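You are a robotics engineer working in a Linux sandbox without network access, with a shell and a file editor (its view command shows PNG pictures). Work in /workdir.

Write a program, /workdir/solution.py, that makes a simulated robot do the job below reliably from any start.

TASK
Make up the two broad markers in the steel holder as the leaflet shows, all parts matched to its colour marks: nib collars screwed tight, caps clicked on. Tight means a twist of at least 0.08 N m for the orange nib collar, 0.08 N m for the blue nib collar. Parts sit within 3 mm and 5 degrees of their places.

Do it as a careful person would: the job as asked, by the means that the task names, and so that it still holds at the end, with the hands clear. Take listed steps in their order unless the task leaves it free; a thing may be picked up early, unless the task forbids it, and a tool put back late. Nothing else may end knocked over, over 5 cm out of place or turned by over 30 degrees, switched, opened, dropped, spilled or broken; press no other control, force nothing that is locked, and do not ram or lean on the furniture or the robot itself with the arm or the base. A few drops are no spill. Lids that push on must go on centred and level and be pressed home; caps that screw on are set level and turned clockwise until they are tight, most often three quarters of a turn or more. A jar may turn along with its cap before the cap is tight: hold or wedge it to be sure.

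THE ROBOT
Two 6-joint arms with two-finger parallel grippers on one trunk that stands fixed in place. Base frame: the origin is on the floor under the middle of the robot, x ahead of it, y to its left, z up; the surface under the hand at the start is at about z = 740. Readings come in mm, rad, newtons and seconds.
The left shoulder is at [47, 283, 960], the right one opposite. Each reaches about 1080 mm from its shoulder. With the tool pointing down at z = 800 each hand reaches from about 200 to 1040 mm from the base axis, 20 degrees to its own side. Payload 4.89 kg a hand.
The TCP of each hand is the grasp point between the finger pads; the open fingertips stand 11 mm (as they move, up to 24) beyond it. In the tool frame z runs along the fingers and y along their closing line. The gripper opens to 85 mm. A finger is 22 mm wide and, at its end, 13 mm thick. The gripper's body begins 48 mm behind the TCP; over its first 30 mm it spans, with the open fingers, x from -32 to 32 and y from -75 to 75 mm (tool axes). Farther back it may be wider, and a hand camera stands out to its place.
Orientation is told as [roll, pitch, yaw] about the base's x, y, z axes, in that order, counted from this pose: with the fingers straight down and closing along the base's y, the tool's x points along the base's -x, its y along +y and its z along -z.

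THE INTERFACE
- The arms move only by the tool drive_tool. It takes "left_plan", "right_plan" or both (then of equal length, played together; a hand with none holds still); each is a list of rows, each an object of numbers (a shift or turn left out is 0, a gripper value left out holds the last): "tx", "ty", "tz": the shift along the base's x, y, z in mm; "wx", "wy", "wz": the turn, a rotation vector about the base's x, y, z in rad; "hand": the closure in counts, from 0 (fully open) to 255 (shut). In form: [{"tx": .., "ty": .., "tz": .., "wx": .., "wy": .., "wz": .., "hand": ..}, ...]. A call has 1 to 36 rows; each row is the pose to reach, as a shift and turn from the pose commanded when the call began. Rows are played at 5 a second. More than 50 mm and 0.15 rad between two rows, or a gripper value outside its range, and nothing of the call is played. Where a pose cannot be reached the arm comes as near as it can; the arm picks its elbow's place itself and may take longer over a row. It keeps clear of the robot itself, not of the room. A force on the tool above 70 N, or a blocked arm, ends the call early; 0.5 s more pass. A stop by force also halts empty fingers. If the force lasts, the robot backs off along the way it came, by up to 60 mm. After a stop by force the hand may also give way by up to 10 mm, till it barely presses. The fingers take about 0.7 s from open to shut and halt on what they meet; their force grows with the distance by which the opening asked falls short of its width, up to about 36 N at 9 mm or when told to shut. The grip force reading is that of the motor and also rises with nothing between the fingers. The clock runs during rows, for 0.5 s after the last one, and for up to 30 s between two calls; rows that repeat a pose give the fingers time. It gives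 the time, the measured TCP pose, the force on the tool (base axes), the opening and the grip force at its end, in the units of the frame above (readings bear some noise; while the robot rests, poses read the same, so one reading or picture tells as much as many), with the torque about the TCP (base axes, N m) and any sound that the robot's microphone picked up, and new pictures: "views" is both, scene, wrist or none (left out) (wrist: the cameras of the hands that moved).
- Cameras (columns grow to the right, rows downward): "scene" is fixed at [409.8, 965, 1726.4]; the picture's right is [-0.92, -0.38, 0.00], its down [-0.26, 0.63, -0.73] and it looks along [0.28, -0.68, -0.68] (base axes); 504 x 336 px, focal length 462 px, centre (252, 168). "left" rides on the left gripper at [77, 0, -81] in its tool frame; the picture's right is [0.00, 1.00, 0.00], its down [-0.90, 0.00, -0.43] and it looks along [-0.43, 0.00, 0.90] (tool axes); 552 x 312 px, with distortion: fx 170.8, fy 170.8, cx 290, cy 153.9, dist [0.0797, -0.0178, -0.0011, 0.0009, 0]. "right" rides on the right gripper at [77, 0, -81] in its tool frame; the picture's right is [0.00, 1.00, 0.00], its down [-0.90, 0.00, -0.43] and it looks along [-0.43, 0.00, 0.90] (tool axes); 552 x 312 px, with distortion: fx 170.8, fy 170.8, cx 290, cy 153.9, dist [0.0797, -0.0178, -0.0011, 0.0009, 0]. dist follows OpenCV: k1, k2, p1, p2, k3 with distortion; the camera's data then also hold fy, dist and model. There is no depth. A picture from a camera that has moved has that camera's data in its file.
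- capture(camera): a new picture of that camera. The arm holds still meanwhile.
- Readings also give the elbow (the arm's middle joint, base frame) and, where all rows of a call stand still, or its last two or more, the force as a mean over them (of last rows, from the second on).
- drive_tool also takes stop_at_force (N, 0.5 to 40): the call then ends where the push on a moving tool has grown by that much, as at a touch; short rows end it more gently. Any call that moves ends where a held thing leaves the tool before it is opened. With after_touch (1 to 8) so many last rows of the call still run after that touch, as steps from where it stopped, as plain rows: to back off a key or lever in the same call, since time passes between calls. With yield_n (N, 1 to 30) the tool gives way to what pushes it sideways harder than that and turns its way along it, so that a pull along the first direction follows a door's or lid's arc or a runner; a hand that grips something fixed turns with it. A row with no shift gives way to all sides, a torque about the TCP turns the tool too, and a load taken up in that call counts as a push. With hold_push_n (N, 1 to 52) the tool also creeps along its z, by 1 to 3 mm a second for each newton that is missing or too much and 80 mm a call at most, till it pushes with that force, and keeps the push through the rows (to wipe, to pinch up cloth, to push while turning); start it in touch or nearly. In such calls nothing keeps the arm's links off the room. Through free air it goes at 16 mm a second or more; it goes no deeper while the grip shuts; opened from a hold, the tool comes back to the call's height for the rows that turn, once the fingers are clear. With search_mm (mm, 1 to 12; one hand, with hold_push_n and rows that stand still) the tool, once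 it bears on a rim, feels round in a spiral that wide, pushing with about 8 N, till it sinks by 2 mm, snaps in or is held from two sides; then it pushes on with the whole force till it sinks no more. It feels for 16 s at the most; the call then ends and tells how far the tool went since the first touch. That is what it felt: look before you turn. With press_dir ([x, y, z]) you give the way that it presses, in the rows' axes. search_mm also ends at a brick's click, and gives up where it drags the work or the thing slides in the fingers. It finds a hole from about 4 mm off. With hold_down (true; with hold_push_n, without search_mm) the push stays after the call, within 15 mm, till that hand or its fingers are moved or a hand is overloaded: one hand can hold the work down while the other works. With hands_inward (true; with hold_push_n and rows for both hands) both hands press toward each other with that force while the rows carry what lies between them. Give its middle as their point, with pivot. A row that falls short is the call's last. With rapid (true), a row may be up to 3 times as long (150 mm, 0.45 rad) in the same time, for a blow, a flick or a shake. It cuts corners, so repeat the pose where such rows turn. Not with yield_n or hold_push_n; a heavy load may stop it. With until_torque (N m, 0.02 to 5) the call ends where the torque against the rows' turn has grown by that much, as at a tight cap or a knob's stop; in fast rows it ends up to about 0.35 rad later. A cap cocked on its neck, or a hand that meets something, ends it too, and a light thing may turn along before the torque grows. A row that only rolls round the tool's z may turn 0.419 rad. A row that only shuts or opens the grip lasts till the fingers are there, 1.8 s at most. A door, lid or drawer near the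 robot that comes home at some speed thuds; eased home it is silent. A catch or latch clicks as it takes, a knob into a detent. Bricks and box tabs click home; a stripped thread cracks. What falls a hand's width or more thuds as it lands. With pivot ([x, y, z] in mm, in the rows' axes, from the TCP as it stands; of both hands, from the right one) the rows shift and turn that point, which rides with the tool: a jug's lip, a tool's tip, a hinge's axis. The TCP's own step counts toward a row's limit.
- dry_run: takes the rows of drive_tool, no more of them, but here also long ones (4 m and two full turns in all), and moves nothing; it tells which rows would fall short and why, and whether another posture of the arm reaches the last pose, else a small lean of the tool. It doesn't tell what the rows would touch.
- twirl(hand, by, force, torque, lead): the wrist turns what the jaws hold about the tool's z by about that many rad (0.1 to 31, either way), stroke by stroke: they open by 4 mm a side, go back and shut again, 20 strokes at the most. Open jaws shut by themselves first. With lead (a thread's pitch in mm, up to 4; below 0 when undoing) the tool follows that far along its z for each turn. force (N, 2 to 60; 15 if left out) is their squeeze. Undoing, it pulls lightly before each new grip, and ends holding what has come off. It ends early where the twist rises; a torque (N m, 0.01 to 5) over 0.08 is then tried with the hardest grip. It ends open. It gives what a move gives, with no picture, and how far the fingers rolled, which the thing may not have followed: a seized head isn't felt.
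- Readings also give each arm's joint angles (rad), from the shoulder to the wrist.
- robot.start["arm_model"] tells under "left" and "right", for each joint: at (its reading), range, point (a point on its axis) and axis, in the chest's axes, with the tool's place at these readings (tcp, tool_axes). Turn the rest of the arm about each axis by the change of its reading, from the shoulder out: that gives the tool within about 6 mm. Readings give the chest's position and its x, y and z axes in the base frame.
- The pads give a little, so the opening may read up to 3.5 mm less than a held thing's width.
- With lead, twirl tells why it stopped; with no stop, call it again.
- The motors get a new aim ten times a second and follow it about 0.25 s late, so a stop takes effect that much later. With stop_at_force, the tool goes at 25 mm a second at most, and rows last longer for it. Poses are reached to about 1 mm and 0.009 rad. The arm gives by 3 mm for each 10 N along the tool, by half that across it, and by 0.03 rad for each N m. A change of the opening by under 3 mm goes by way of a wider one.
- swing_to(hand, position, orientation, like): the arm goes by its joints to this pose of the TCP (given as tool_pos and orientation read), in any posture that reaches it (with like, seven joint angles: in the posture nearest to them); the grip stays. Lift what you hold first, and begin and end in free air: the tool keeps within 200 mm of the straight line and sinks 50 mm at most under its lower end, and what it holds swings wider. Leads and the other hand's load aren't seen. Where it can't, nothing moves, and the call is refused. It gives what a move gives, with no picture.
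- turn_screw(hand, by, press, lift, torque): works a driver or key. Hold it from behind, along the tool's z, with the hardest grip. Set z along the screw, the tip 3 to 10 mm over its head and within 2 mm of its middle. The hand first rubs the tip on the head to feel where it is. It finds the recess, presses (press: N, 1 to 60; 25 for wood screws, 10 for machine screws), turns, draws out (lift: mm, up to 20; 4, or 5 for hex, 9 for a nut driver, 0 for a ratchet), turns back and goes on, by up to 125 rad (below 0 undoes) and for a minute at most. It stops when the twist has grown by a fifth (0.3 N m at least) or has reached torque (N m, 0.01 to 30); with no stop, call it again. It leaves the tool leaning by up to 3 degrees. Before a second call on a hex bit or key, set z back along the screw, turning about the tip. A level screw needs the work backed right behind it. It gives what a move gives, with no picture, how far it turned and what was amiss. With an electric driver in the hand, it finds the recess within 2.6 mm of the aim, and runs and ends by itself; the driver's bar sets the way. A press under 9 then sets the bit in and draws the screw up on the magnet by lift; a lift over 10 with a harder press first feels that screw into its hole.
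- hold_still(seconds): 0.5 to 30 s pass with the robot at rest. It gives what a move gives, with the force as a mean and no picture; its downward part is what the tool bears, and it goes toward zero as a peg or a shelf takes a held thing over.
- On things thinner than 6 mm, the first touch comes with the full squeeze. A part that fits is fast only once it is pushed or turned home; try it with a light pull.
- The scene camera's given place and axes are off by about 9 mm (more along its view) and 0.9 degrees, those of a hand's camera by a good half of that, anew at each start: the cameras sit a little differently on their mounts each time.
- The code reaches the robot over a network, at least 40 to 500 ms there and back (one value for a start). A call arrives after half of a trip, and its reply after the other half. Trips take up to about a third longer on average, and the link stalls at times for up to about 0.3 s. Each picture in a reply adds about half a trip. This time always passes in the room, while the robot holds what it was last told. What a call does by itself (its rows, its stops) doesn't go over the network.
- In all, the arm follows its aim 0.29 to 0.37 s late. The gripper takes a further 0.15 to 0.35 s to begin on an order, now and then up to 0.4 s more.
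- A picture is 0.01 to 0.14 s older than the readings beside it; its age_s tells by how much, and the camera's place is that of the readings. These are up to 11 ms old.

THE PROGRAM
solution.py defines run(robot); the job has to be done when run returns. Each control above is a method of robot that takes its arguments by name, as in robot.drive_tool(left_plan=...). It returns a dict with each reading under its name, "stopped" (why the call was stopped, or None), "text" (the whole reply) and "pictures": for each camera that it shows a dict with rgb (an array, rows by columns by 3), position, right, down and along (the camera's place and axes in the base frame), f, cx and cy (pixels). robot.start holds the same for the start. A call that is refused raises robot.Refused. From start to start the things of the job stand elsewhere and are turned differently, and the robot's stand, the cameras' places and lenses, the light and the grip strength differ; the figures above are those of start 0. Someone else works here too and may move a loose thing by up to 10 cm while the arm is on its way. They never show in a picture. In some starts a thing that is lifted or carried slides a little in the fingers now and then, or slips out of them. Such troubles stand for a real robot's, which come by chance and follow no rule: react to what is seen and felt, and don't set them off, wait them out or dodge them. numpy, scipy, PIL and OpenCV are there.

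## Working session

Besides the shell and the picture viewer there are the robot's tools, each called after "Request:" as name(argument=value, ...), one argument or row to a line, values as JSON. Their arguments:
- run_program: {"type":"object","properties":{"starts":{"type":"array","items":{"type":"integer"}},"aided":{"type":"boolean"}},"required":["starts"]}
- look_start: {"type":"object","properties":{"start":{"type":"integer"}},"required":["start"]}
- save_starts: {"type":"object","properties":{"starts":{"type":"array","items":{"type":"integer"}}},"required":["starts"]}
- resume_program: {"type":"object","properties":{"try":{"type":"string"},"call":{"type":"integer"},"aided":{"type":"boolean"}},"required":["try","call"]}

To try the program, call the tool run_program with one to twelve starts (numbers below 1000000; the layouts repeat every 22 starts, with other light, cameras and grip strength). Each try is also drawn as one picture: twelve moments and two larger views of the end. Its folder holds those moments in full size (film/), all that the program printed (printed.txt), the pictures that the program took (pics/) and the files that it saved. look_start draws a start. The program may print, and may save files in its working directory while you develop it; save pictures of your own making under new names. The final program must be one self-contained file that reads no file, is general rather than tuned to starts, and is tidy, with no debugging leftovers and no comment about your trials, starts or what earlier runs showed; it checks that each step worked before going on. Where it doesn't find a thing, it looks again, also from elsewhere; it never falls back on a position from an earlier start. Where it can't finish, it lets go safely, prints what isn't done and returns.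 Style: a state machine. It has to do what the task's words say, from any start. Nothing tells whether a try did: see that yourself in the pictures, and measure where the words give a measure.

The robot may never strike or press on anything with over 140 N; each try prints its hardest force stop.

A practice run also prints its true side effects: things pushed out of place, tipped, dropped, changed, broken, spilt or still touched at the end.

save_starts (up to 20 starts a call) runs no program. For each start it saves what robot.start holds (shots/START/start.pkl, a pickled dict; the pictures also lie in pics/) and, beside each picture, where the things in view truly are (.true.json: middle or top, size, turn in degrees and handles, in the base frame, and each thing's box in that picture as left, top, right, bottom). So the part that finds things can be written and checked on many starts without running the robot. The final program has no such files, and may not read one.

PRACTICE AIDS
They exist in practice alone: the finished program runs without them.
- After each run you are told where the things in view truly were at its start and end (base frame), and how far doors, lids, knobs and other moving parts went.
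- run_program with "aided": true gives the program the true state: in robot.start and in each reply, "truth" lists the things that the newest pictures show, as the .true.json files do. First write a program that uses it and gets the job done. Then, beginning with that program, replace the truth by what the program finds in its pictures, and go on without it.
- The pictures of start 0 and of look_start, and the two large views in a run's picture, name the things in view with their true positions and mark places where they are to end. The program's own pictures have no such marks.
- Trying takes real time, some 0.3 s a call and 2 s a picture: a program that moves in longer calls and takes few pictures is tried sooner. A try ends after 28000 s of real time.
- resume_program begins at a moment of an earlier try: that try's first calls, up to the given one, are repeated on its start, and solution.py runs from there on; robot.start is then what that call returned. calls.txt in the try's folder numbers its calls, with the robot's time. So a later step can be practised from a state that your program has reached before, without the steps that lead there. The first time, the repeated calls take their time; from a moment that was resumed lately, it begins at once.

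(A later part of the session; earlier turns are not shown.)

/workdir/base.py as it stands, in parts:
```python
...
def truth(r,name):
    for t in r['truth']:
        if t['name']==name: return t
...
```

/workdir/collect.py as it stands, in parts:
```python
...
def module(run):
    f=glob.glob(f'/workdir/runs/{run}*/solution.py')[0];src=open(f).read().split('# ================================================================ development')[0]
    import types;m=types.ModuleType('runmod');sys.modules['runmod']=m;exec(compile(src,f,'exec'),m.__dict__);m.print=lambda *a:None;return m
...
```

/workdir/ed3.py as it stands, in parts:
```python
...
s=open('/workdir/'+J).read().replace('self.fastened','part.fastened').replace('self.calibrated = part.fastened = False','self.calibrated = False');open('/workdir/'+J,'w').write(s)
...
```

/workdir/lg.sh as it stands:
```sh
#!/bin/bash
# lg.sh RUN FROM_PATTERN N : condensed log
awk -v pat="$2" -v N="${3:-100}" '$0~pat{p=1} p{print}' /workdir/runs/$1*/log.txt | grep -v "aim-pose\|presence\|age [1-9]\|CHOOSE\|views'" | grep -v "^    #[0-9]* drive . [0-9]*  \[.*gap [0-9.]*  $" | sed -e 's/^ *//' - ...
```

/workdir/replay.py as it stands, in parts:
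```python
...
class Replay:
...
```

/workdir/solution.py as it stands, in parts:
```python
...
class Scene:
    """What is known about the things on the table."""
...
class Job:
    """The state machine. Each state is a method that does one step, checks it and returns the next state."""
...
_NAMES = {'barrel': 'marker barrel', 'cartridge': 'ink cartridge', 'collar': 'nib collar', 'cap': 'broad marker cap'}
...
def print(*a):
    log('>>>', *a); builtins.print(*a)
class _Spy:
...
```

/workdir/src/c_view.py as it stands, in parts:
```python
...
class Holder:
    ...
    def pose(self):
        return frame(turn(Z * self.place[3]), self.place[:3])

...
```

View /workdir/runs/024_start77/film.png

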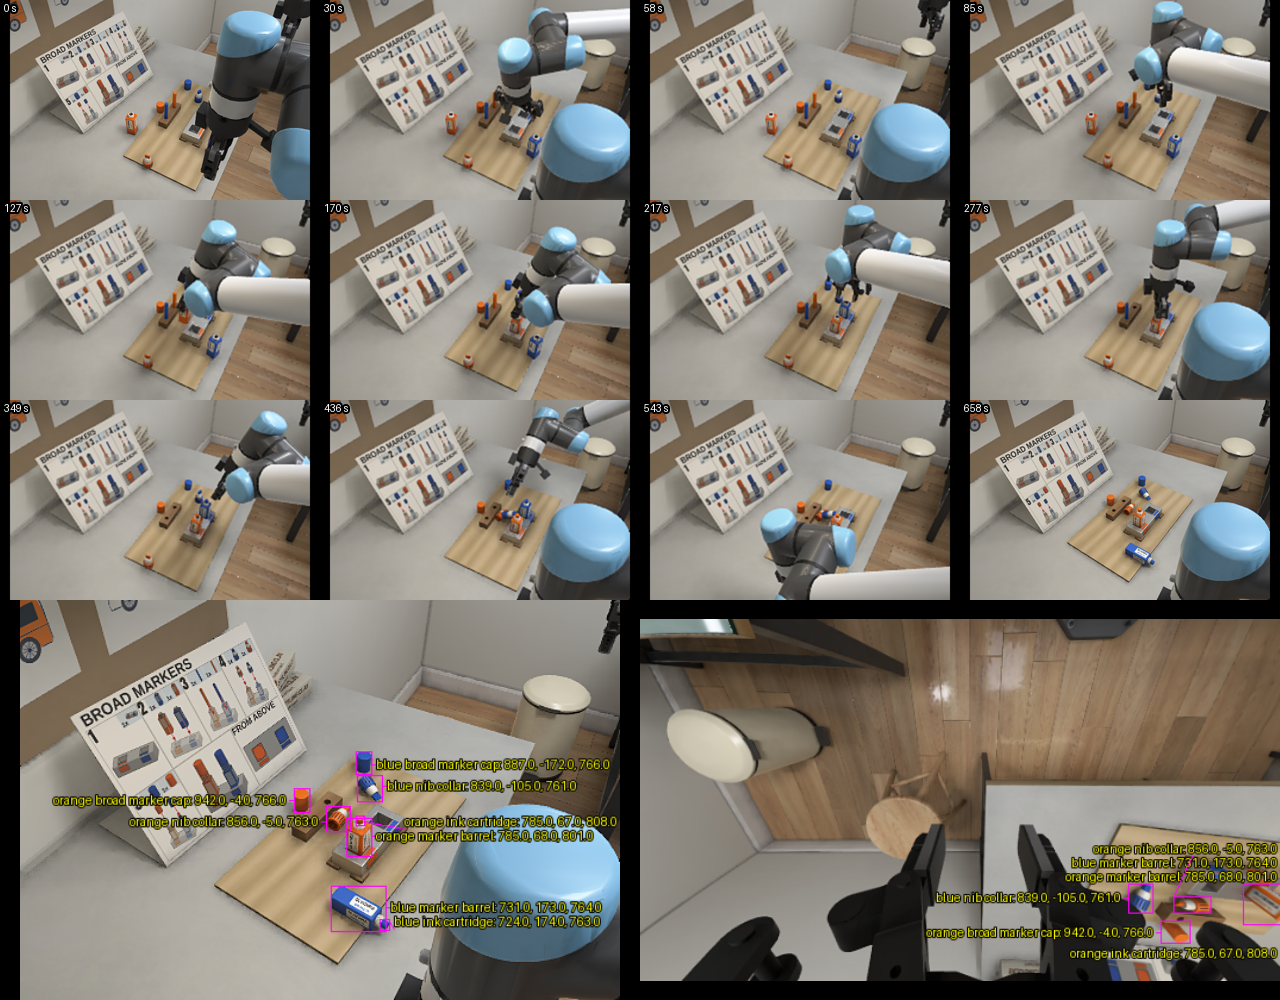

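```bash
cd /workdir && for r in 70 76; do echo "=== $r"; ./lg.sh 024_start$r 'INJECT drop blue collar' 600 | grep -v "b-t \[.\{0,16\}\] tilt 0/0\|LOCATE\|^#\|best_fit\|see_grip" | uniq | cut -c1-130 | awk '!s[$0]++' | head -50; done; cat tr.py replay.py
```

```text
=== 70
!!! INJECT drop blue collar
>>> transfer: injected drop
[371s cpu 45] RECOVER blue collar
= orange collar b-t [-0.5 -1.5 -0.1] tilt 111/103 age 0
.find_part blue collar views 2 None
.find_part blue collar views 3 None
.fit_in_seat 0.18 over -5.1 at [775.   36.4 831.6]
.find_part blue collar views 4 None
.find_part blue collar views 5 None
.find_part blue collar views 6 None
.find_part blue collar views 7 None
.find_part blue collar views 8 None
.find_part blue collar views 9 None
.find_part blue collar views 10 None
.find_part blue collar views 11 None
>>> the blue collar is nowhere to be seen
[453s cpu 62] GIVE_UP blue collar
[453s cpu 62] LET_GO blue collar
[453s cpu 62] FINISH blue collar
>>> not done: orange collar, blue collar, orange cap, blue cap
=== 76
!!! INJECT drop blue collar
>>> transfer: injected drop
[473s cpu 46] RECOVER blue collar
= orange collar b-t [ 1.  -0.7 -9.9] tilt 72/47 age 0
= blue cap b-t [-0.5 -0.1 -0.2] tilt 15/18 age 0
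.find_part blue collar views 2 (array([773.4, -19.3, 762.5]), array([-0.9,  0.4,  0.2]))
= blue collar b-t [  1.4   2.7 -13.5] tilt 81/51 age 0
.adopt none
[486s cpu 55] MAKE_ROOM blue collar
.adopt left cost 1.0 take[lean 0 az 0 yaw -94 z 786] leave[lean 0 az 0 yaw 0 z 778] rest [706. 258. 740.] ax [0. 0. 1.]
[486s cpu 75] APPROACH orange cap
.refine orange cap 0.81 [822.9  60.8 766.7]
.refine orange cap 0.89 [823.   60.8 766.7]
.refine orange collar 0.70 [809.6  32.2 776.3]
.refine blue collar 0.49 [773.4 -19.2 763.3]
[530s cpu 76] GRASP orange cap
[535s cpu 76] TRANSFER orange cap
.update_grip 0.2 grip [ 0.5 -0.3 19.7]
[552s cpu 77] LOWER orange cap
[560s cpu 77] RELEASE orange cap
.adopt left cost 6.4 take[lean 28 az -128 yaw 10 z 788] leave[lean 30 az -44 yaw -44 z 866] SEAT
[561s cpu 79] APPROACH orange collar
.refine orange collar 0.80 [809.9  30.2 776.9]
.refine orange collar 0.85 [809.7  30.5 778. ]
.refine blue collar 0.38 [773.  -19.2 763.2]
= orange collar b-t [-0.3 -0.5  1. ] tilt 46/45 age 0
[572s cpu 79] GRASP orange collar
= orange collar b-t [-0.3 -0.5 -0. ] tilt 46/44 age 0
[579s cpu 79] TRANSFER orange collar
.update_grip 0.5 grip [-8.9 -0.5  9.2]
.track_holder True [723.6 -27.1 784.2   0.9]
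.track_barrel True [722.9  13.4 756.5]
= orange collar b-t [ 0.  -0.4  0.8] tilt 0/2 age 0
[590s cpu 81] LOWER orange collar
= orange collar b-t [-0.9  0.7 -0.3] tilt 1/1 age 0
[630s cpu 81] RELEASE orange collar
= orange collar b-t [-2.9 -0.3 -0.3] tilt 1/0 age 0
[632s cpu 81] INSPECT orange collar
.fit_in_seat 0.72 over 5.6 at [722.6  12.8 841.8]
[643s cpu 82] SCREW orange collar
[718s cpu 82] INSPECT orange collar
.fit_in_seat 0.70 over 0.5 at [722.9  12.6 836.7]
.adopt right cost 14.1 take[lean 15 az 151 yaw 151 z 782] leave[lean 15 az -0 yaw 0 z 782] rest [769. 139. 763.] ax [1. 0. 0.]
[729s cpu 87] APPROACH blue collar
.refine blue collar 0.39 [772.1 -19.9 763.3]
>>> approach: the blue collar does not fit the close picture
[747s cpu 87] RECOVER blue collar
= blue cap b-t [ 0.5  0.9 -0.2] tilt 15/18 age 0
.find_part blue collar views 2 None
.find_part blue collar views 3 None
import pickle,glob,sys,numpy as np
np.set_printoptions(precision=1,suppress=True,linewidth=200)
d=glob.glob(f'/workdir/runs/{sys.argv[1]}*')[0]
rec=[r for r in pickle.load(open(d+'/rec.pkl','rb')) if not isinstance(r,str)]
a,b=int(sys.argv[2]),int(sys.argv[3])
for n in range(a,min(b+1,len(rec))):
    r=rec[n];kw=r.get('kw',{})
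    side=kw.get('hand') or ('left' if 'left_plan' in kw else 'right')
    s=' '.join('%s %s t%s y%s|'%(t['name'].split()[0][0]+t['name'].split()[-1][:4],np.array(t['centre']),t.get('tilt'),t.get('yaw',t.get('turn'))) for t in r.get('truth') or [] if any(k in t['name'] for k in sys.argv[4].split(',')))
    print(n,side[0],len(kw.get(side+'_plan',[])),{k[:6]:v for k,v in kw.items() if 'plan' not in k and k!='press_dir'} or '',np.array(r[side+'_tool_pos']),np.array(r[side+'_force']),r[side+'_finger_gap'],s)
import sys,pickle,cv2,os,glob
def unpack(r):
    if isinstance(r,str): return r
    return dict(r,pictures={k:dict(p,rgb=cv2.imread(p['file'])[:,:,::-1].copy()) for k,p in r['pictures'].items()})
def load_rec(run):
    d=glob.glob(f'/workdir/runs/{run}*')[0];rec=pickle.load(open(d+'/rec.pkl','rb'))
    files={c:sorted(glob.glob(f'{d}/pics/*_{c}.png'),key=lambda f:int(os.path.basename(f).split('_')[0])) for c in ('left','right','scene')}
    for r in rec:
        if not isinstance(r,str):
            for k,p in r['pictures'].items(): p['file']=files[k].pop(0)
    return rec
class Replay:
    replay=True
    class Refused(Exception): pass
    def __init__(s,run,stop=None):
        s.rec=load_rec(run);s.start=unpack(s.rec[0]);s.k=0;s.stop=stop
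    def next(s,**kw):
        s.k+=1
        if s.k>=len(s.rec) or s.k==s.stop: raise KeyboardInterrupt
        r=unpack(s.rec[s.k])
        if isinstance(r,str): raise s.Refused(r)
        return r
    drive_tool=twirl=capture=hold_still=next
def job_at(run,stop,mod=None):
    import lib
    mod=mod or lib
    j=mod.Job(Replay(run,stop))
    try: j.run()
    except KeyboardInterrupt: pass
    return j
if __name__=='__main__':
    import solution
    os.chdir('/workdir/tmp')
    try: solution.run(Replay(sys.argv[1]))
    except KeyboardInterrupt: pass
```

```bash
cd /workdir && cat src/d_fit.py; sed -n 1,135p src/c_view.py
```

```text
# ---------------------------------------------------------------- fitting parts to pictures

def in_sight(view, points, solids):
    """Which of the points no solid hides from the camera."""
    rays = points[:, None] + unit(view.eye - points)[:, None] * np.arange(2.0, 170, 7)[:, None]
    clear = np.ones(len(points), bool)
    for solid in solids:
        if solid.aside(points[0]) < 260:
            clear &= (solid.distance(rays) > 0).all(1)
    return clear


def colour_edges(view, shape, pose):
    """Points on the borders of the shape's coloured areas as the camera would see them.

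    Gives the points in the shape's frame, their pixels, and normals that lead out of the colour."""
    eye = carry(inverse(pose), view.eye)
    patches = []
    for corners, coloured in sorted(shape.pieces, key=lambda piece: -max(piece[0][0, 2] - eye[2], eye[2] - piece[0][-1, 2])):
        patches.append((corners, coloured))
        if coloured:
            patches += [(label, False) for label in shape.labels if (eye - label[0])[:2] @ label.mean(0)[:2] > 0]
    canvas = np.zeros((view.height, view.width), np.uint8)
    found = []
    for number, (corners, _) in enumerate(patches, 1):
        pixels = view.project(carry(pose, corners))
        fill_hull(canvas, pixels, number)
        ring = cv2.convexHull(np.float32(view.flatten(carry(pose, corners))), clockwise=True, returnPoints=False).ravel()
        ring = np.r_[ring, ring[0]]
        lengths = np.r_[0, np.cumsum(np.linalg.norm(np.diff(pixels[ring], axis=0), axis=1) + 1e-6)]
        stations = np.arange(0.7, lengths[-1], max(2.0, lengths[-1] / 90))
        segment = np.searchsorted(lengths, stations) - 1
        start, run = corners[ring[segment]], corners[ring[segment + 1]] - corners[ring[segment]]
        share = (stations - lengths[segment]) / np.diff(lengths)[segment]
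        found.append(np.c_[start + share[:, None] * run, run, np.full(len(run), number)])
    points, runs, numbers = np.split(np.vstack(found), (3, 6), 1)
    pixels, normals = image_normals(view, carry(pose, points), unit(runs + 1e-9) @ pose[:3, :3].T)
    inside, outside = (sample(canvas, pixels + side * normals, cv2.INTER_NEAREST) for side in (-1.5, 1.5))
    coloured = np.array([False] + [coloured for _, coloured in patches])
    real = (inside == numbers[:, 0]) & (outside < inside) & (coloured[inside] != coloured[outside])
    return points[real], pixels[real], (normals * np.where(coloured[inside], 1, -1)[:, None])[real]


def fit_part(part, views, spread, solids=(), axes=np.eye(3), reaches=(3, 2, 1.5), grip_point=None):
    """Moves the part's pose onto the colour edges in the views.

    spread says how freely it may shift along and turn about the given axes. A part in the fingers
    turns about its grip point.
    Returns the share of its visible edge points that fit, and how many were visible."""
    moves = np.kron(np.eye(2), axes) * spread
    total, share, expected = np.zeros(6), 0.0, 0
    for reach in reaches:
        slopes, errors, expected = [np.zeros((0, 6))], [np.zeros(0)], 0
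        pivot = part.middle if grip_point is None else grip_point
        for view in views:
            points, pixels, normals = colour_edges(view, part.shape, part.pose)
            points = carry(part.pose, points)
            area = view.free if grip_point is None else np.ones_like(view.free)
            visible = (sample(area, pixels + 2 * normals) > 0.9) & (sample(area, pixels - 2 * normals) > 0.9)
            if not visible.any():
                continue
            visible &= in_sight(view, points, solids)
            expected += visible.sum()
            offsets, drops = find_drops(view.strength[part.colour], pixels, normals, reach)
            inner = pixels + (offsets[:, None] - 1.5) * normals
            good = visible & (drops > 7) & (sample(view.mask[part.colour], inner) > sample(view.lit, inner) - 0.7)
            points, pixels, normals = points[good], pixels[good], normals[good]
            motion = moves[:3].T[:, None] + np.cross(moves[3:].T[:, None], points - pivot)
            slopes.append(((view.project(points + 0.01 * motion) - pixels) * normals).sum(2).T * 100)
            errors.append(offsets[good])
        slopes, errors, step = np.vstack(slopes), np.concatenate(errors), np.zeros(6)
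        for tolerance in (reach, reach / 2, reach / 3, reach / 3):
            weights = 1 / (1 + ((errors - slopes @ step) / tolerance) ** 2)
            step = np.linalg.solve(slopes.T * weights @ slopes + np.eye(6), slopes.T * weights @ errors - total)
        total += step
        move = moves @ step
        part.pose = shifted(turned(part.pose, move[3:], pivot), move[:3])
        share = (np.abs(errors - slopes @ step) < 0.9).sum() / max(expected, 1)
    return share, expected


def best_fit(part, poses, views, spread, **options):
    """Fits the part from each of several poses; returns the best share of fitting edges and its pose."""
    fits = []
    for pose in poses:
        trial = Part(part.colour, part.kind, pose)
        share, count = fit_part(trial, views, spread, **options)
        fits.append((share * count / (count + 8), trial.pose))
    return max(fits, key=lambda fit: fit[0])


# ---------------------------------------------------------------- pictures

COLOUR_AXES = {"orange": (1.0, -1.5, 0.5), "blue": (-0.6, -0.3, 0.9)}
COLOUR_RAMPS = {"orange": (0.14, 0.27), "blue": (0.12, 0.30)}


class Camera:
    """What is learnt about one hand camera: its white balance and how it sits on its mount."""

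    def __init__(self):
        self.gains = None
        self.error = np.zeros(6)

    def balance(self, rgb):
        image = rgb.astype(np.float32)
        if self.gains is None:
            pixels = image.reshape(-1, 3) + 1
            ratios = pixels / pixels[:, 1:2]
            grey = (np.abs(np.log(ratios)).max(1) < 0.23) & (pixels.min(1) > 70) & (pixels.max(1) < 240)
            self.gains = 1 / np.median(ratios[grey], 0) if grey.sum() > 500 else np.ones(3)
        return image * self.gains.astype(np.float32)


def camera_pose(picture):
    u, _, vt = np.linalg.svd(np.c_[picture["right"], picture["down"], picture["along"]])
    return frame(u @ vt, picture["position"])


class View:
    """One picture of a hand camera with its colour maps and the part of it that the hand leaves free."""

    def __init__(self, picture, camera, tool, gap):
        self.camera, self.picture, self.tool = camera, picture, tool
        self.given = camera_pose(picture)
        self.image = camera.balance(picture["rgb"])
        self.height, self.width = self.image.shape[:2]
        self.lit = np.clip((self.image.max(2) - 40) / 30, 0, 1)
        self.strength, self.mask = {}, {}
        for colour in COLOURS:
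            low, high = COLOUR_RAMPS[colour]
            self.strength[colour] = self.image @ np.float32(COLOUR_AXES[colour])
            self.mask[colour] = np.clip((self.strength[colour] / (self.image.max(2) + 12) - low) / (high - low), 0, 1)
        self.update_pose()
        self.free = np.ones((self.height, self.width), np.float32)
        for low, high in finger_boxes(gap):
            self.paint(self.free, carry(tool, box_corners(low, high)), 0)
        self.bare = self.free.copy()  # free of known parts as well

    def update_pose(self):
        self.pose = self.given @ frame(turn(self.camera.error[3:]), self.camera.error[:3])
        self.eye = self.pose[:3, 3]

    def flatten(self, points):
        """Points on the ideal image plane; those behind the camera land far outside the picture."""
        local = (points - self.eye) @ self.pose[:3, :3]
        return np.clip(local[..., :2] / np.maximum(local[..., 2:], 1.0), -2.2, 2.2)

    def project(self, points):
        flat = self.flatten(points)
        x, y = flat[..., 0], flat[..., 1]
        k1, k2, p1, p2, k3 = self.picture.get("dist", np.zeros(5))
        r2 = np.minimum(x * x + y * y, 3.6)
        radial = 1 + r2 * (k1 + r2 * (k2 + r2 * k3))
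        flat[..., 0], flat[..., 1] = (x * radial + 2 * p1 * x * y + p2 * (r2 + 2 * x * x),
                                      y * radial + 2 * p2 * x * y + p1 * (r2 + 2 * y * y))
        picture = self.picture
        return flat * (picture["f"], picture.get("fy", picture["f"])) + (picture["cx"], picture["cy"])

    def scale(self, point):
        """Pixels per mm at a point."""
        return self.picture["f"] / max((point - self.eye) @ self.pose[:3, 2], 1.0)

    def sees(self, points):
        return sample(self.free, self.project(points)) > 0.9

    def paint(self, canvas, points, value):
        fill_hull(canvas, self.project(points), value)

    def paint_out(self, canvas, part):
        for corners, _ in part.shape.pieces:
            self.paint(canvas, carry(part.pose, corners), 0)


def fill_hull(canvas, pixels, value):
    cv2.fillConvexPoly(canvas, cv2.convexHull(np.rint(pixels * 16).astype(np.int32)), value, cv2.LINE_8, 4)


def sample(image, pixels, method=cv2.INTER_LINEAR):
    """Image values at any array of pixel positions; zero outside the picture."""
    flat = pixels.reshape(-1, 2).astype(np.float32)
    padded = np.resize(flat, (max(1, -(-len(flat) // 256)), 256, 2))
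    values = cv2.remap(image, padded, None, method, borderMode=cv2.BORDER_CONSTANT)
    return values.ravel()[:len(flat)].reshape(pixels.shape[:-1])


def find_drops(image, pixels, normals, reach):
    """Offset and size of the steepest drop of the image along each normal."""
    steps = np.arange(-reach - 1, reach + 1.01, 0.25)
    profile = sample(image, pixels[:, None] + steps[:, None] * normals[:, None], cv2.INTER_CUBIC)
    drop, places = profile[:, :-6] - profile[:, 6:], steps[3:-3]
    peak = np.where((drop[:, 1:-1] >= drop[:, :-2]) & (drop[:, 1:-1] > drop[:, 2:]), drop[:, 1:-1], 0)
    best = (peak * (1 - 0.4 * (places[1:-1] / reach) ** 2)).argmax(1)
    rows = np.arange(len(best))
    before, middle, after = (drop[rows, best + k] for k in range(3))
    fraction = np.clip(0.5 * (before - after) / np.minimum(before - 2 * middle + after, -1e-6), -1, 1)
    return places[best + 1] + 0.25 * fraction, peak[rows, best]


def image_normals(view, points, tangents):
    """Pixels of the points, and the unit normals to the right of their tangents in the picture."""
    pixels = view.project(points)
    along = unit(view.project(points + 0.1 * tangents) - pixels + 1e-9)
    return pixels, np.c_[-along[:, 1], along[:, 0]]


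# ---------------------------------------------------------------- the holder

def rim_samples(centre, half, count, outward):
    """Points round a rectangle on the holder's top, with tangents that keep the steel on their left."""
    corners = rectangle(*half)[::-outward] + centre
    following = np.roll(corners, -1, 0)
    share = np.linspace(0.15, 0.85, count)[:, None, None]
    points = (corners + share * (following - corners)).reshape(-1, 2)
    tangents = np.tile(unit(following - corners), (count, 1))
    return np.c_[points, np.full(len(points), -BEVEL_DEPTH)], -np.c_[tangents, np.zeros(len(points))]


class Holder:
    """The steel holder. Its frame lies in the middle of its top, x pointing away from the colour marks."""

    def __init__(self, place, orange_side):
        self.place = np.array(place, float)
        self.socket_y = {"orange": SOCKET_SPACING / 2 * orange_side, "blue": -SOCKET_SPACING / 2 * orange_side}
```

```bash
cd /workdir && for r in 73; do echo "=== $r"; ./lg.sh 024_start$r 'INJECT drop blue collar' 900 | grep -v "b-t \[.\{0,16\}\] tilt 0/0\|LOCATE\|best_fit\|see_grip\|refine\|adopt none\|MAKE_ROOM\|b-t" | uniq | cut -c1-170 | head -90; done; for r in 74; do echo "=== $r"; ./lg.sh 024_start$r 'INJECT drop blue collar' 900 | grep  "blue collar b-t\|find_part\|>>>\|nudge\|refine blue collar" | cut -c1-150 | uniq | head -60; done
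```

```text
=== 73
!!! INJECT drop blue collar
#146 drive r 1  [813.5 -69.5 888.7] f [-0.3 -0.6  0. ] gap 44.4 heard: thud 
>>> transfer: injected drop
[387s cpu 46] RECOVER blue collar
.find_part blue collar views 2 (array([852.4, -48.5, 763.1]), array([-0., -1.,  0.]))
.adopt left cost 1.0 take[lean 15 az -86 yaw -86 z 786] leave[lean 15 az 0 yaw 0 z 778] rest [731. 210. 740.] ax [0. 0. 1.]
[398s cpu 73] APPROACH orange cap
[441s cpu 74] GRASP orange cap
#159 drive l 8 {'stop_a': 5} [886.2   9.7 785.3] f [0.8 0.5 0.4] gap 44.3  
[445s cpu 74] TRANSFER orange cap
.update_grip 0.1 grip [-2.1 -0.  19.5]
[456s cpu 75] LOWER orange cap
#165 drive l 6 {'stop_a': 4} [723.5 210.  781.1] f [ 0.1 -0.6  0.7] gap 30.0  
#169 drive l 5 {'stop_a': 4} [724.5 209.7 777.2] f [-0.5  0.   1.5] gap 30.0  5 (left: touch 
[466s cpu 75] RELEASE orange cap
[467s cpu 104] NUDGE blue collar
.plan_nudge left tool [845.3 -33.8 797.4] z [0.0, 0.0, -1.0] shift [25.4 89.6  0. ]
#176 drive l 4 {'stop_a': 3} [846.  -33.3 801.4] f [-0.2  0.3  0.8] gap 0.0  4 (left: touch 
#177 drive l 22 {'hold_p': 4} [871.9  56.5 778.1] f [-0.3  0.2 -0.5] gap 0.0  
.find_part blue collar views 2 (array([858.9, -53.3, 761.3]), array([ 0. , -0.9, -0.4]))
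[542s cpu 146] NUDGE blue collar
.plan_nudge right tool [851.6 -45.9 798.3] z [0.0, 0.0, -1.0] shift [ 0.1 90.   0. ]
#191 drive r 5 {'stop_a': 3} [851.8 -45.  805.3] f [-0.9  0.8  1.3] gap 0.1  5 (right: touch 
#192 drive r 21 {'hold_p': 4} [851.5  45.  783.2] f [-0.3 -0.1  0.2] gap 0.1  
.find_part blue collar views 2 (array([852.9, -51.5, 761.3]), array([ 0.1, -0.9, -0.4]))
[613s cpu 180] NUDGE blue collar
.plan_nudge right tool [851.8 -30.7 800.6] z [0.0, 0.0, -1.0] shift [-26.4  59.    0. ]
#203 drive r 4 {'stop_a': 3} [852.9 -31.5 804.4] f [-0.1  0.7  0.8] gap 0.1  4 (right: touch 
#204 drive r 15 {'hold_p': 4} [826.2  27.2 789. ] f [-0.1 -0.2 -1. ] gap 0.1  
.find_part blue collar views 2 (array([826. , -58.7, 761.3]), array([ 0.1, -0.9, -0.4]))
[678s cpu 213] NUDGE blue collar
.plan_nudge right tool [830.4 -37.1 803.4] z [0.0, 0.0, -1.0] shift [-17.2 118.8   0. ]
#215 drive r 4 {'stop_a': 3} [831.5 -37.1 806.7] f [ 0.7 -0.2  1.2] gap 0.1  4 (right: touch 
#216 drive r 27 {'hold_p': 4} [814.5  80.6 771.7] f [ 0.8 -3.   3.4] gap 0.1  
.find_part blue collar views 2 (array([826.2, -59.6, 761.2]), array([ 0.2, -0.9, -0.4]))
[752s cpu 250] NUDGE blue collar
.plan_nudge right tool [829.6 -38.5 803.4] z [0.0, 0.0, -1.0] shift [-19.9 118.3   0. ]
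#230 drive r 4 {'stop_a': 3} [830.  -39.8 807.4] f [ 0.5 -0.3 -0.1] gap 0.1  4 (right: touch 
#231 drive r 27 {'hold_p': 4} [810.3  78.  771.6] f [ 1.  -3.3  5.5] gap 0.1  
.find_part blue collar views 2 (array([826.3, -58.6, 761.3]), array([ 0.1, -0.9, -0.4]))
[827s cpu 284] NUDGE blue collar
.plan_nudge right tool [830.8 -37.6 803.4] z [0.0, 0.0, -1.0] shift [-14.  119.2   0. ]
#244 drive r 4 {'stop_a': 3} [831.5 -38.  807.1] f [-0.7  0.7  0.4] gap 0.1  4 (right: touch 
#245 drive r 27 {'hold_p': 4} [817.6  80.6 771.9] f [ 0.2 -2.7  4. ] gap 0.1  
.find_part blue collar views 2 (array([827.7, -55.5, 761.3]), array([ 0.2, -0.9, -0.4]))
[898s cpu 316] NUDGE blue collar
.plan_nudge right tool [830.3 -33.9 803.4] z [0.0, 0.0, -1.0] shift [-23.9 117.6   0. ]
#258 drive r 4 {'stop_a': 3} [831.1 -34.2 807.8] f [-0.5  0.1 -0.6] gap 0.1  4 (right: touch 
#259 drive r 27 {'hold_p': 4} [807.2  82.7 771.7] f [ 0.  -2.3  5.9] gap 0.1  
.find_part blue collar views 2 (array([830.9, -49.2, 763.1]), array([ 0.2, -1. ,  0. ]))
[966s cpu 351] NUDGE blue collar
.plan_nudge right tool [835.  -33.2 797.3] z [0.0, 0.0, -1.0] shift [-23.9 117.6  -0. ]
#271 drive r 4 {'stop_a': 3} [835.7 -33.2 801.5] f [-0.3  0.6  1. ] gap 0.1  4 (right: touch 
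#272 drive r 27 {'hold_p': 4} [811.8  84.  771.7] f [ 0.1 -3.   5.8] gap 0.1  
.find_part blue collar views 2 (array([828.1, -49.4, 763.1]), array([ 0.2, -1. ,  0. ]))
[1044s cpu 394] NUDGE blue collar
.plan_nudge left tool [831.2 -24.9 795.8] z [-0.0, -0.34, -0.94] shift [-28.  116.7  -0. ]
#287 drive l 6 {'stop_a': 3} [830.7 -25.8 802.1] f [ 0.5 -0.1  1. ] gap 0.0  6 (left: touch 
#288 drive l 27 {'hold_p': 4} [826.2  -7.1 800.4] f [-0.5 -1.1  0.2] gap 0.0 stops so far: 1, the hardest at 70 N |  6 (left: the force on the tool passed its limit at 70
#289 drive l 11  [825.5  -7.6 894. ] f [-0.3  0.1  0.8] gap 0.0 stops so far: 1, the hardest at 70 N 
#290 drive l 9  [785.4   8.7 929.1] f [ 0.2  0.5 -0.1] gap 0.0 stops so far: 1, the hardest at 70 N 
#292 drive l 2  [785.6   8.5 931.1] f [ 0.3 -0.3 -0.3] gap 0.0 stops so far: 1, the hardest at 70 N 
#293 drive l 18  [ 519.9  469.6 1011.4] f [-0.8 -1.   0.2] gap 0.0 stops so far: 1, the hardest at 70 N 
#294 drive r 18  [818.  -17.7 929.5] f [1.3 0.1 1. ] gap 0.1 stops so far: 1, the hardest at 70 N 
.find_part blue collar views 2 (array([837.2, -43.2, 763.1]), array([ 0.3, -0.9,  0. ]))
[1130s cpu 435] NUDGE blue collar
#296 drive r 17  [834.2 -61.7 880.8] f [-0.1 -0.6  0.2] gap 0.1 stops so far: 1, the hardest at 70 N 
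#297 drive r 12  [844.6 -83.5 851. ] f [ 0.4 -0.1 -0.8] gap 0.1 stops so far: 1, the hardest at 70 N 
.plan_nudge left tool [830.2 -14.  795.8] z [-0.0, -0.34, -0.94] shift [22.8  7.5  0. ]
#299 drive r 2  [844.6 -83.5 854.9] f [ 0.3  1.4 -0.8] gap 0.1 stops so far: 1, the hardest at 70 N 
#300 drive r 18  [ 520.6 -470.2 1009.4] f [-0.3 -0.5  0.4] gap 0.1 stops so far: 1, the hardest at 70 N 
#301 drive l 20  [829.8 -15.2 819.5] f [-0.2  0.7  0.8] gap 0.0 stops so far: 1, the hardest at 70 N 
#302 drive l 1  [830.2 -13.8 819.6] f [ 0.5 -0.2  0.2] gap 0.0 stops so far: 1, the hardest at 70 N 
#303 drive l 6 {'stop_a': 3} [831.1 -13.2 800.6] f [0.2 0.2 1.1] gap 0.0 stops so far: 1, the hardest at 70 N |  6 (left: touch 
#304 drive l 7 {'hold_p': 4} [853.5  -5.6 798.6] f [0.1 0.  2.1] gap 0.0 stops so far: 1, the hardest at 70 N 
#305 drive l 11  [854.1  -5.8 894.3] f [0.4 0.4 0.3] gap 0.0 stops so far: 1, the hardest at 70 N 
#306 drive l 8  [815.1 -10.  927.3] f [-0.6 -0.4  0.3] gap 0.0 stops so far: 1, the hardest at 70 N 
#308 drive l 2  [814.7 -10.1 929.6] f [ 0.2 -1.   0. ] gap 0.0 stops so far: 1, the hardest at 70 N 
#309 drive l 19  [ 520.1  469.2 1008.8] f [-0.2 -0.2 -0.2] gap 0.0 stops so far: 1, the hardest at 70 N 
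#310 drive r 18  [852.2 -66.5 929.6] f [-0.1 -1.  -0.1] gap 0.1 stops so far: 1, the hardest at 70 N 
.find_part blue collar views 2 (array([850.1, -38.8, 763.1]), array([ 0.4, -0.9,  0. ]))
[1211s cpu 474] NUDGE blue collar
#312 drive r 17  [856.6 -74.4 881.1] f [-0.2  0.1  0. ] gap 0.1 stops so far: 1, the hardest at 70 N 
#313 drive r 12  [858.4 -79.6 850.6] f [ 0.3  0.9 -0.3] gap 0.1 stops so far: 1, the hardest at 70 N 
.plan_nudge left tool [853.  -20.8 795.8] z [-0.0, -0.34, -0.94] shift [-22.   -9.7   0. ]
#315 drive r 2  [858.5 -79.9 854.7] f [0.1 0.3 0.7] gap 0.1 stops so far: 1, the hardest at 70 N 
#316 drive r 18  [ 521.  -471.5 1009. ] f [ 0.4 -0.2 -0.4] gap 0.1 stops so far: 1, the hardest at 70 N 
#317 drive l 20  [853.  -21.4 815.7] f [ 0.1  0.  -0.1] gap 0.0 stops so far: 1, the hardest at 70 N 
#318 drive l 1  [852.7 -20.  815.9] f [-0.5 -0.9  0.1] gap 0.0 stops so far: 1, the hardest at 70 N 
#319 drive l 6 {'stop_a': 3} [852.7 -19.8 801.1] f [0.  0.7 1.4] gap 0.0 stops so far: 1, the hardest at 70 N |  6 (left: touch 
=== 74
>>> transfer: injected drop
.find_part blue collar views 2 (array([790. ,  27.7, 761.9]), array([-0.9,  0.1, -0.4]))
= blue collar b-t [-26.    4.7 -19.1] tilt 111/51 age 0
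.refine blue collar 0.40 [789.7  26.9 761.9]
>>> approach: the blue collar does not fit the close picture
.find_part blue collar views 2 (array([790.9,  26.4, 763.9]), array([-0.9,  0.1, -0.5]))
= blue collar b-t [-25.1   3.4 -17.1] tilt 117/51 age 0
.refine blue collar 0.48 [791.1  26.3 764.5]
.refine blue collar 0.52 [792.3  25.6 765.8]
= blue collar b-t [-23.7   2.6 -15.2] tilt 121/51 age 0
>>> approach: the planned grip no longer suits the blue collar
= blue collar b-t [-23.7   2.6 -15.2] tilt 121/51 age 0
.refine blue collar 0.59 [789.5  27.4 761.9]
.refine blue collar 0.66 [789.3  26.6 761.9]
= blue collar b-t [-26.7   3.6 -19.1] tilt 111/51 age 0
>>> approach: the planned grip no longer suits the blue collar
= blue collar b-t [-26.7   3.6 -19.1] tilt 111/51 age 0
.refine blue collar 0.32 [789.2  28.4 761.9]
>>> approach: the blue collar does not fit the close picture
.find_part blue collar views 2 None
.find_part blue collar views 3 None
.find_part blue collar views 4 None
.find_part blue collar views 5 None
.find_part blue collar views 6 None
.find_part blue collar views 7 None
.find_part blue collar views 8 None
.find_part blue collar views 9 None
.find_part blue collar views 10 None
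.find_part blue collar views 11 (array([792.4,  25.7, 764.5]), array([-0.8,  0.1, -0.6]))
= blue collar b-t [-23.6   2.7 -16.5] tilt 125/51 age 0
.refine blue collar 0.59 [790.1  25.5 761.9]
.refine blue collar 0.58 [790.   27.2 761.9]
= blue collar b-t [-26.    4.2 -19.1] tilt 111/51 age 0
>>> approach: the planned grip no longer suits the blue collar
= blue collar b-t [-26.    4.2 -19.1] tilt 111/51 age 0
.refine blue collar 0.67 [789.7  25.7 761.9]
.refine blue collar 0.76 [791.7  24.7 764.5]
= blue collar b-t [-24.3   1.7 -16.5] tilt 121/51 age 0
= blue collar b-t [ 0.8 28.2 -4.4] tilt 90/80 age 0
= blue collar b-t [ 0.6 28.3 -4.8] tilt 90/81 age 0
= blue collar b-t [-3.4 38.3  2.7] tilt 90/111 age 0
.refine blue collar 0.16 [ 759.5 -245.8  755.7]
>>> approach: the blue collar does not fit the close picture
.find_part blue collar views 2 (array([ 761.6, -278.7,  753.9]), array([-0.1, -0.9, -0.4]))
= blue collar b-t [0.6 1.3 0.9] tilt 111/110 age 0
.refine blue collar 0.65 [ 761.2 -278.5  753.9]
.refine blue collar 0.78 [ 761.3 -278.6  754. ]
= blue collar b-t [0.3 1.4 1. ] tilt 111/110 age 0
= blue collar b-t [0.3 1.4 1. ] tilt 111/109 age 0
= blue collar b-t [ 0.4 -0.8 -1.9] tilt 1/2 age 0
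= blue collar b-t [ 0.8 -0.1 -1.3] tilt 0/1 age 0
= blue collar b-t [ 1.8 -2.1 -1.3] tilt 0/0 age 0
= blue collar b-t [ 0.4 -0.7  1.1] tilt 0/0 age 0
= blue collar b-t [0.4 0.3 6.1] tilt 0/0 age 0
= blue collar b-t [ 0.5 -0.   1.1] tilt 0/0 age 0
.plan_nudge right tool [790.8  21.2 796.5] z [-0.24, 0.24, -0.94] shift [ -12.4 -119.4    0. ]
= blue collar b-t [ 0.5 -0.   1.1] tilt 0/0 age 0
.find_part orange collar views 2 (array([783.7,  49.8, 761.9]), array([ 0.4,  0.8, -0.4]))
= blue collar b-t [ 0.5 -0.   1.1] tilt 0/0 age 0
.plan_nudge left tool [792.8  88.3 778.5] z [-0.34, 0.0, -0.94] shift [  7.6 -41.7   0. ]
```

```bash
cd /workdir && for r in 71 72 74 75; do echo "=== $r"; ./lg.sh 024_start$r 'INJECT drop' 1500 | grep -A9 "plan_nudge\|NUDGE" | grep  "NUDGE\|plan_nudge\|stop_a\|hold_p\|refine" | cut -c1-150 ;  ./lg.sh 024_start$r 'INJECT drop' 1500 | grep "find_part\|>>>" | cut -c1-120 | grep -v None | uniq; done; ./lg.sh 024_start74 'INJECT drop blue cap' 400 | grep "adopt\|>>>\|blue cap b-t\|GRASP\|TRANSFER" | uniq | head -60
```

```text
=== 71
[377s cpu 80] NUDGE blue collar
.refine blue collar 0.79 [793.  127.  763.1]
.plan_nudge left tool [804.6 115.2 797.3] z [0.0, 0.0, -1.0] shift [ -8.4 -22.5   0. ]
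#153 drive l 4 {'stop_a': 3} [804.8 115.6 801.7] f [0.3 0.7 0.1] gap 0.2  4 (left: touch 
#154 drive l 7 {'hold_p': 4} [796.3  93.  797. ] f [ 0.  -0.4 -0.4] gap 0.2  
[444s cpu 122] NUDGE blue collar
.refine blue collar 0.87 [789.2 116.7 763.1]
.plan_nudge left tool [803.2 111.5 797.3] z [0.0, 0.0, -1.0] shift [ -8.5 -22.5   0. ]
#164 drive l 4 {'stop_a': 3} [803.5 110.9 801.6] f [ 0.3 -0.2  0.7] gap 0.2  4 (left: touch 
#165 drive l 7 {'hold_p': 4} [795.3  88.7 800.7] f [-0.6 -0.1  3.3] gap 0.2  
[735s cpu 179] NUDGE orange collar
.refine orange collar 0.80 [788.7 186.  761.3]
.plan_nudge left tool [801.1 140.3 777.8] z [-0.34, 0.0, -0.94] shift [-8.1 89.6  0. ]
#234 drive l 10 {'stop_a': 3} [801.6 141.2 777.5] f [-0.3  0.6 -0.3] gap 0.2  
#235 drive l 25 {'stop_a': 5} [794.2 229.9 777.2] f [ 0.3 -0.7  0.3] gap 0.2  
>>> transfer: injected drop
.find_part orange collar views 2 (array([782.3, 169.4, 761.3]), array([-0.2,  0.9, -0.4]))
>>> transfer: injected drop
.find_part blue collar views 2 (array([793.4, 127.4, 763.1]), array([-0.9,  0.4,  0. ]))
.find_part blue collar views 2 (array([789.2, 116.6, 763.1]), array([-0.9,  0.3,  0. ]))
.find_part blue collar views 2 (array([786.2, 106.5, 763.1]), array([-0.9,  0.4,  0. ]))
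>>> the orange collar is no longer where it was
.find_part orange collar views 4 (array([803.9, 175.5, 761.3]), array([ 0.9,  0.3, -0.4]))
>>> approach: the orange collar does not fit the close picture
.find_part orange collar views 2 (array([788.6, 185.9, 761.3]), array([-0.1,  0.9, -0.4]))
.find_part orange collar views 2 (array([746.8, 234.8, 761.2]), array([-0.9,  0. , -0.4]))
>>> transfer: injected drop
.find_part blue cap views 2 (array([777.2,  80.7, 763.1]), array([ 1. , -0.1,  0. ]))
>>> both markers are made up
=== 72
>>> transfer: injected drop
.find_part orange collar views 2 (array([796.2, -60.8, 761.4]), array([ 0.9, -0.2, -0.4]))
>>> transfer: injected drop
.find_part blue collar views 2 (array([784.9,  51.9, 761.4]), array([ 0.6,  0.7, -0.4]))
>>> the orange collar has slid in the fingers
>>> transfer: injected drop
.find_part blue cap views 2 (array([791. ,  -2.9, 763.3]), array([-1. , -0.1,  0. ]))
>>> both markers are made up
=== 74
[841s cpu 179] NUDGE orange collar
.refine orange collar 0.68 [779.5  42.7 763.8]
.plan_nudge right tool [790.8  21.2 796.5] z [-0.24, 0.24, -0.94] shift [ -12.4 -119.4    0. ]
#288 drive r 6 {'stop_a': 3} [791.3  21.9 799.9] f [-0.2  0.8  0. ] gap 0.2  6 (right: touch 
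#289 drive r 27 {'hold_p': 4} [779.3 -97.3 774.9] f [0.8 1.5 3.2] gap 0.2  
[910s cpu 205] NUDGE orange collar
.refine orange collar 0.81 [784.7  48.  761.9]
.plan_nudge left tool [792.8  88.3 778.5] z [-0.34, 0.0, -0.94] shift [  7.6 -41.7   0. ]
#306 drive l 10 {'stop_a': 3} [792.6  88.9 778.6] f [ 0.3 -0.3 -0.9] gap 0.3  
#307 drive l 13 {'stop_a': 5} [794.5  79.5 777.7] f [ 0.3 -0.5 -0.2] gap 0.3  5 (left: touch 
[979s cpu 228] NUDGE orange collar
.refine orange collar 0.74 [784.5  46.2 761.9]
.plan_nudge left tool [786.2  46.  797.5] z [-0.24, -0.24, -0.94] shift [ 19.8 -13.5  -0. ]
#319 drive l 8 {'stop_a': 3} [786.5  46.4 801.9] f [0.2 1.2 1.3] gap 0.3  8 (left: touch 
#320 drive l 7 {'hold_p': 4} [806.8  32.8 800.6] f [0.3 0.1 3.4] gap 0.3  
[1037s cpu 256] NUDGE orange collar
.refine orange collar 0.79 [795.1  38.1 762.6]
.plan_nudge left tool [794.5  85.9 780.3] z [-0.24, -0.24, -0.94] shift [  16.4 -106.9    0. ]
#333 drive l 9 {'stop_a': 3} [794.6  84.9 779.8] f [-0.1 -0.3 -0.6] gap 0.3  
#334 drive l 30 {'stop_a': 5} [800.5  46.2 780.2] f [-0.8 -1.3  0.4] gap 0.3  13 (left: touch 
[1101s cpu 280] NUDGE orange collar
.refine orange collar 0.84 [789.9  11.3 761.9]
.plan_nudge right tool [785.9  -4.5 800.1] z [-0.24, 0.24, -0.94] shift [-46.4 -80.8   0. ]
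#347 drive r 12 {'stop_a': 3} [784.4  -4.7 806.8] f [-0.4 -0.8  0.6] gap 0.2  12 (right: touch 
#348 drive r 22 {'hold_p': 4} [738.6 -85.6 778. ] f [ 0.5 -1.   0. ] gap 0.2  
>>> transfer: injected drop
.find_part orange collar views 2 (array([785.8,  46.3, 763.5]), array([ 0.1,  1. , -0.3]))
>>> transfer: injected drop
.find_part blue collar views 2 (array([790. ,  27.7, 761.9]), array([-0.9,  0.1, -0.4]))
>>> approach: the blue collar does not fit the close picture
.find_part blue collar views 2 (array([790.9,  26.4, 763.9]), array([-0.9,  0.1, -0.5]))
>>> approach: the planned grip no longer suits the blue collar
>>> approach: the blue collar does not fit the close picture
.find_part blue collar views 11 (array([792.4,  25.7, 764.5]), array([-0.8,  0.1, -0.6]))
>>> approach: the planned grip no longer suits the blue collar
>>> approach: the blue collar does not fit the close picture
.find_part blue collar views 2 (array([ 761.6, -278.7,  753.9]), array([-0.1, -0.9, -0.4]))
.find_part orange collar views 2 (array([783.7,  49.8, 761.9]), array([ 0.4,  0.8, -0.4]))
.find_part orange collar views 2 (array([783.8,  46.3, 761.9]), array([ 0.5,  0.8, -0.4]))
.find_part orange collar views 2 (array([794.3,  37.9, 761.9]), array([ 0.3,  0.9, -0.4]))
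.find_part orange collar views 2 (array([789.7,  11.6, 761.9]), array([ 0.7,  0.7, -0.4]))
.find_part orange collar views 2 (array([799.3,   5.5, 761.9]), array([ 0.9,  0.2, -0.4]))
>>> transfer: injected drop
.find_part blue cap views 2 (array([802.6,  72.6, 763.8]), array([ 0.9, -0.3,  0. ]))
>>> transfer: the blue cap left the fingers
.find_part blue cap views 2 (array([985.7, 100.8, 755.8]), array([0.7, 0.7, 0. ]))
>>> transfer: the blue cap left the fingers
.find_part blue cap views 2 (array([ 668.4, -259.2,  755.8]), array([-0.7, -0.7,  0. ]))
>>> transfer: the blue cap left the fingers
.find_part blue cap views 2 (array([ 701.3, -232.5,  759.2]), array([0., 0., 1.]))
>>> transfer: the blue cap left the fingers
.find_part blue cap views 2 (array([ 699.3, -232.5,  759.2]), array([0., 0., 1.]))
>>> both markers are made up
=== 75
[625s cpu 85] NUDGE orange collar
.refine orange collar 0.86 [809.5 -35.9 761.2]
.plan_nudge right tool [809.1 -61.6 801.9] z [-0.24, 0.24, -0.94] shift [ -36.4 -114.4    0. ]
#225 drive r 6 {'stop_a': 3} [809.9 -60.9 806.5] f [-0.1 -0.1  1.1] gap 0.1  6 (right: touch 
#226 drive r 27 {'hold_p': 4} [ 774.1 -174.7  774.2] f [-0.5  2.9  4.1] gap 0.1  
[690s cpu 111] NUDGE orange collar
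.refine orange collar 0.91 [807.8 -40.4 763.2]
.plan_nudge right tool [807.6   3.5 776.7] z [0.0, 0.0, -1.0] shift [  0.4 -94.9  -0. ]
#239 drive r 11 {'stop_a': 3} [807.8   3.8 777.1] f [-0.3  0.4  0.4] gap 0.1  
#240 drive r 27 {'stop_a': 5} [807.6 -90.8 777.3] f [-1.1  0.2 -0.4] gap 0.1  
>>> transfer: injected drop
.find_part orange collar views 2 (array([809.2, -36. , 761.3]), array([ 0.3,  0.9, -0.4]))
>>> transfer: injected drop
.find_part blue collar views 2 (array([797.3, 100.5, 763.2]), array([-1. ,  0.1,  0. ]))
.find_part orange collar views 2 (array([807.6, -40.5, 763.2]), array([0.3, 0.9, 0. ]))
.find_part orange collar views 2 (array([ 799.3, -113.4,  763.2]), array([1., 0., 0.]))
>>> transfer: injected drop
.find_part blue cap views 2 (array([792.9, -18.4, 763.2]), array([0.9, 0.4, 0. ]))
>>> both markers are made up
>>> transfer: injected drop
= blue cap b-t [ 0.6 -0.4  0.8] tilt 90/90 age 0
= blue cap b-t [ 0.1 -0.7  0.8] tilt 90/90 age 0
.adopt left cost 14.9 take[lean 19 az -164 yaw 158 z 785] leave[lean 15 az 0 yaw -0 z 786] rest [851. 238. 764.] ax [-1.  0.  0.]
= blue cap b-t [-0.3 -0.8  0.7] tilt 90/90 age 0
[1542s cpu 320] GRASP blue cap
= blue cap b-t [-0.3 -0.8  0.7] tilt 90/90 age 0
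[1547s cpu 320] TRANSFER blue cap
= blue cap b-t [-171.3  -43.8    8.7] tilt 90/90 age 0
>>> transfer: the blue cap left the fingers
= blue cap b-t [ 0.7 -0.2  0.8] tilt 90/89 age 0
= blue cap b-t [ 0.3 -0.3  0.8] tilt 90/89 age 0
.adopt right cost 6.2 take[lean 45 az 45 yaw -135 z 770] leave[lean 45 az -0 yaw -0 z 893] SEAT
= blue cap b-t [-0.3 -1.   0.7] tilt 90/89 age 0
[1595s cpu 323] GRASP blue cap
= blue cap b-t [-0.3 -1.   0.7] tilt 90/89 age 0
[1601s cpu 323] TRANSFER blue cap
= blue cap b-t [316.7 359.    0.7] tilt 90/90 age 0
>>> transfer: the blue cap left the fingers
= blue cap b-t [ 0.4 -0.2  0.8] tilt 90/90 age 0
= blue cap b-t [ 0.1 -0.4  0.8] tilt 90/90 age 0
.adopt right cost 3.8 take[lean 45 az -132 yaw 48 z 770] leave[lean 45 az -0 yaw -0 z 898] SEAT
= blue cap b-t [-0.1 -0.3  0.8] tilt 90/90 age 0
[1651s cpu 325] GRASP blue cap
= blue cap b-t [ 0.9 -0.3  0.8] tilt 90/90 age 0
[1656s cpu 325] TRANSFER blue cap
= blue cap b-t [-33.1 -27.3  -2.2] tilt 90/0 age 0
>>> transfer: the blue cap left the fingers
= blue cap b-t [ 0.3 -0.5  1.2] tilt 0/0 age 0
= blue cap b-t [ 0.5 -0.7  1.2] tilt 0/0 age 0
.adopt right cost 1.0 take[lean 0 az 0 yaw 6 z 780] leave[lean 0 az 0 yaw -0 z 901] SEAT
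= blue cap b-t [ 0.3 -0.4  1.2] tilt 0/0 age 0
[1693s cpu 328] GRASP blue cap
= blue cap b-t [ 0.3 -1.4  0.2] tilt 0/0 age 0
[1697s cpu 328] TRANSFER blue cap
= blue cap b-t [ 2.3 -0.4  1.2] tilt 0/0 age 0
>>> transfer: the blue cap left the fingers
= blue cap b-t [ 0.3 -0.5  1.2] tilt 0/0 age 0
= blue cap b-t [ 0.8 -0.6  1.2] tilt 0/0 age 0
.adopt right cost 1.0 take[lean 0 az 0 yaw -2 z 782] leave[lean 0 az 0 yaw -0 z 903] SEAT
= blue cap b-t [ 0.8 -0.5  1.2] tilt 0/0 age 0
[1724s cpu 330] GRASP blue cap
= blue cap b-t [-0.2 -0.5  0.2] tilt 0/0 age 0
[1729s cpu 330] TRANSFER blue cap
= blue cap b-t [-1.2 -0.5  0.4] tilt 0/0 age 0
= blue cap b-t [-0.3 -0.9 -1.3] tilt 0/0 age 0
= blue cap b-t [-0.3 -0.9 -0.3] tilt 0/0 age 0
= blue cap b-t [-0.  -0.8  0.2] tilt 0/0 age 0
>>> both markers are made up
```

```bash
cd /workdir && sed -n 135,249p src/c_view.py | grep -n "def \|MARK" ; cat > t29.py <<'EOF'
# collect find_part cases of lost parts from recorded runs
import sys,importlib.util,pickle,os,glob,copy,builtins
from replay import *
import numpy as np
for run in sys.argv[1:]:
    d=glob.glob(f'/workdir/runs/{run}*')[0]
    spec=importlib.util.spec_from_file_location('old',d+'/solution.py');old=importlib.util.module_from_spec(spec);spec.loader.exec_module(old)
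    spy=old._Spy(Replay(run));cases=[]
    f=old.Scene.find_part
    def hook(s,p,views):
        if p.last_place is not None and len(views)<=4:
            t=spy.truth.get(p.colour+' '+old._NAMES[p.kind])
            cases.append(dict(run=run,call=spy.n,k=s.parts.index(p),truth=t,place=s.holder.place.copy(),side=np.sign(s.holder.socket_y['orange']),
               leaflet=s.leaflet and dict(s.leaflet.__dict__),poses=[None if q.pose is None else q.pose.copy() for q in s.parts],seated=[q.seated for q in s.parts],last=p.last_place,
               views=[dict(picture=v.picture,gains=v.camera.gains,error=v.camera.error,tool=v.tool,free=v.free.astype(np.float16),bare=v.bare.astype(np.float16)) for v in views]))
        return f(s,p,views)
    old.Scene.find_part=hook
    old.print=lambda *a:None
    try: old.Job(spy).run()
    except KeyboardInterrupt: pass
    except Exception as e: print('exc',repr(e))
    print(run,len(cases),spy.n,len(spy.robot.rec),flush=True)
    pickle.dump(cases,open(f'/workdir/tmp/cases_{run}.pkl','wb'))
EOF
(timeout 570 python3 t29.py 024_start70 024_start76 024_start77 024_start74 > tmp/a.txt 2>&1 &  timeout 570 python3 t29.py 024_start71 024_start72 024_start75 024_start73 > tmp/b.txt 2>&1; wait); cat tmp/a.txt tmp/b.txt
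```

```text
5:            rims.append((rim_samples((MARK_X, y), MARK_HALF, 6, -1), 0 if colour == "blue" else 2))
11:    def pose(self):
14:    def seat(self, colour, kind):
18:    def shown(self, view):
22:    def best_shift(self, view, reach):
35:    def match(self, view, reach, shift=0.0):
48:    def adjust(self, views, cameras=(), reaches=(3, 2, 1.5), shifts=None, spread=(20, 20, 6, 0.3)):
54:        def residuals(values):
64:        def weighted(values):
79:def spot_holder(views):
95:                    holder = Holder([*((orange + blue) / 2 - MARK_X * ahead), height, np.arctan2(*ahead[::-1])], side)
105:def fit_mounts(holder, views):
024_start70 4 179 180
024_start76 6 276 277
024_start77 3 248 249
024_start71 8 407 408
024_start72 3 361 362
```

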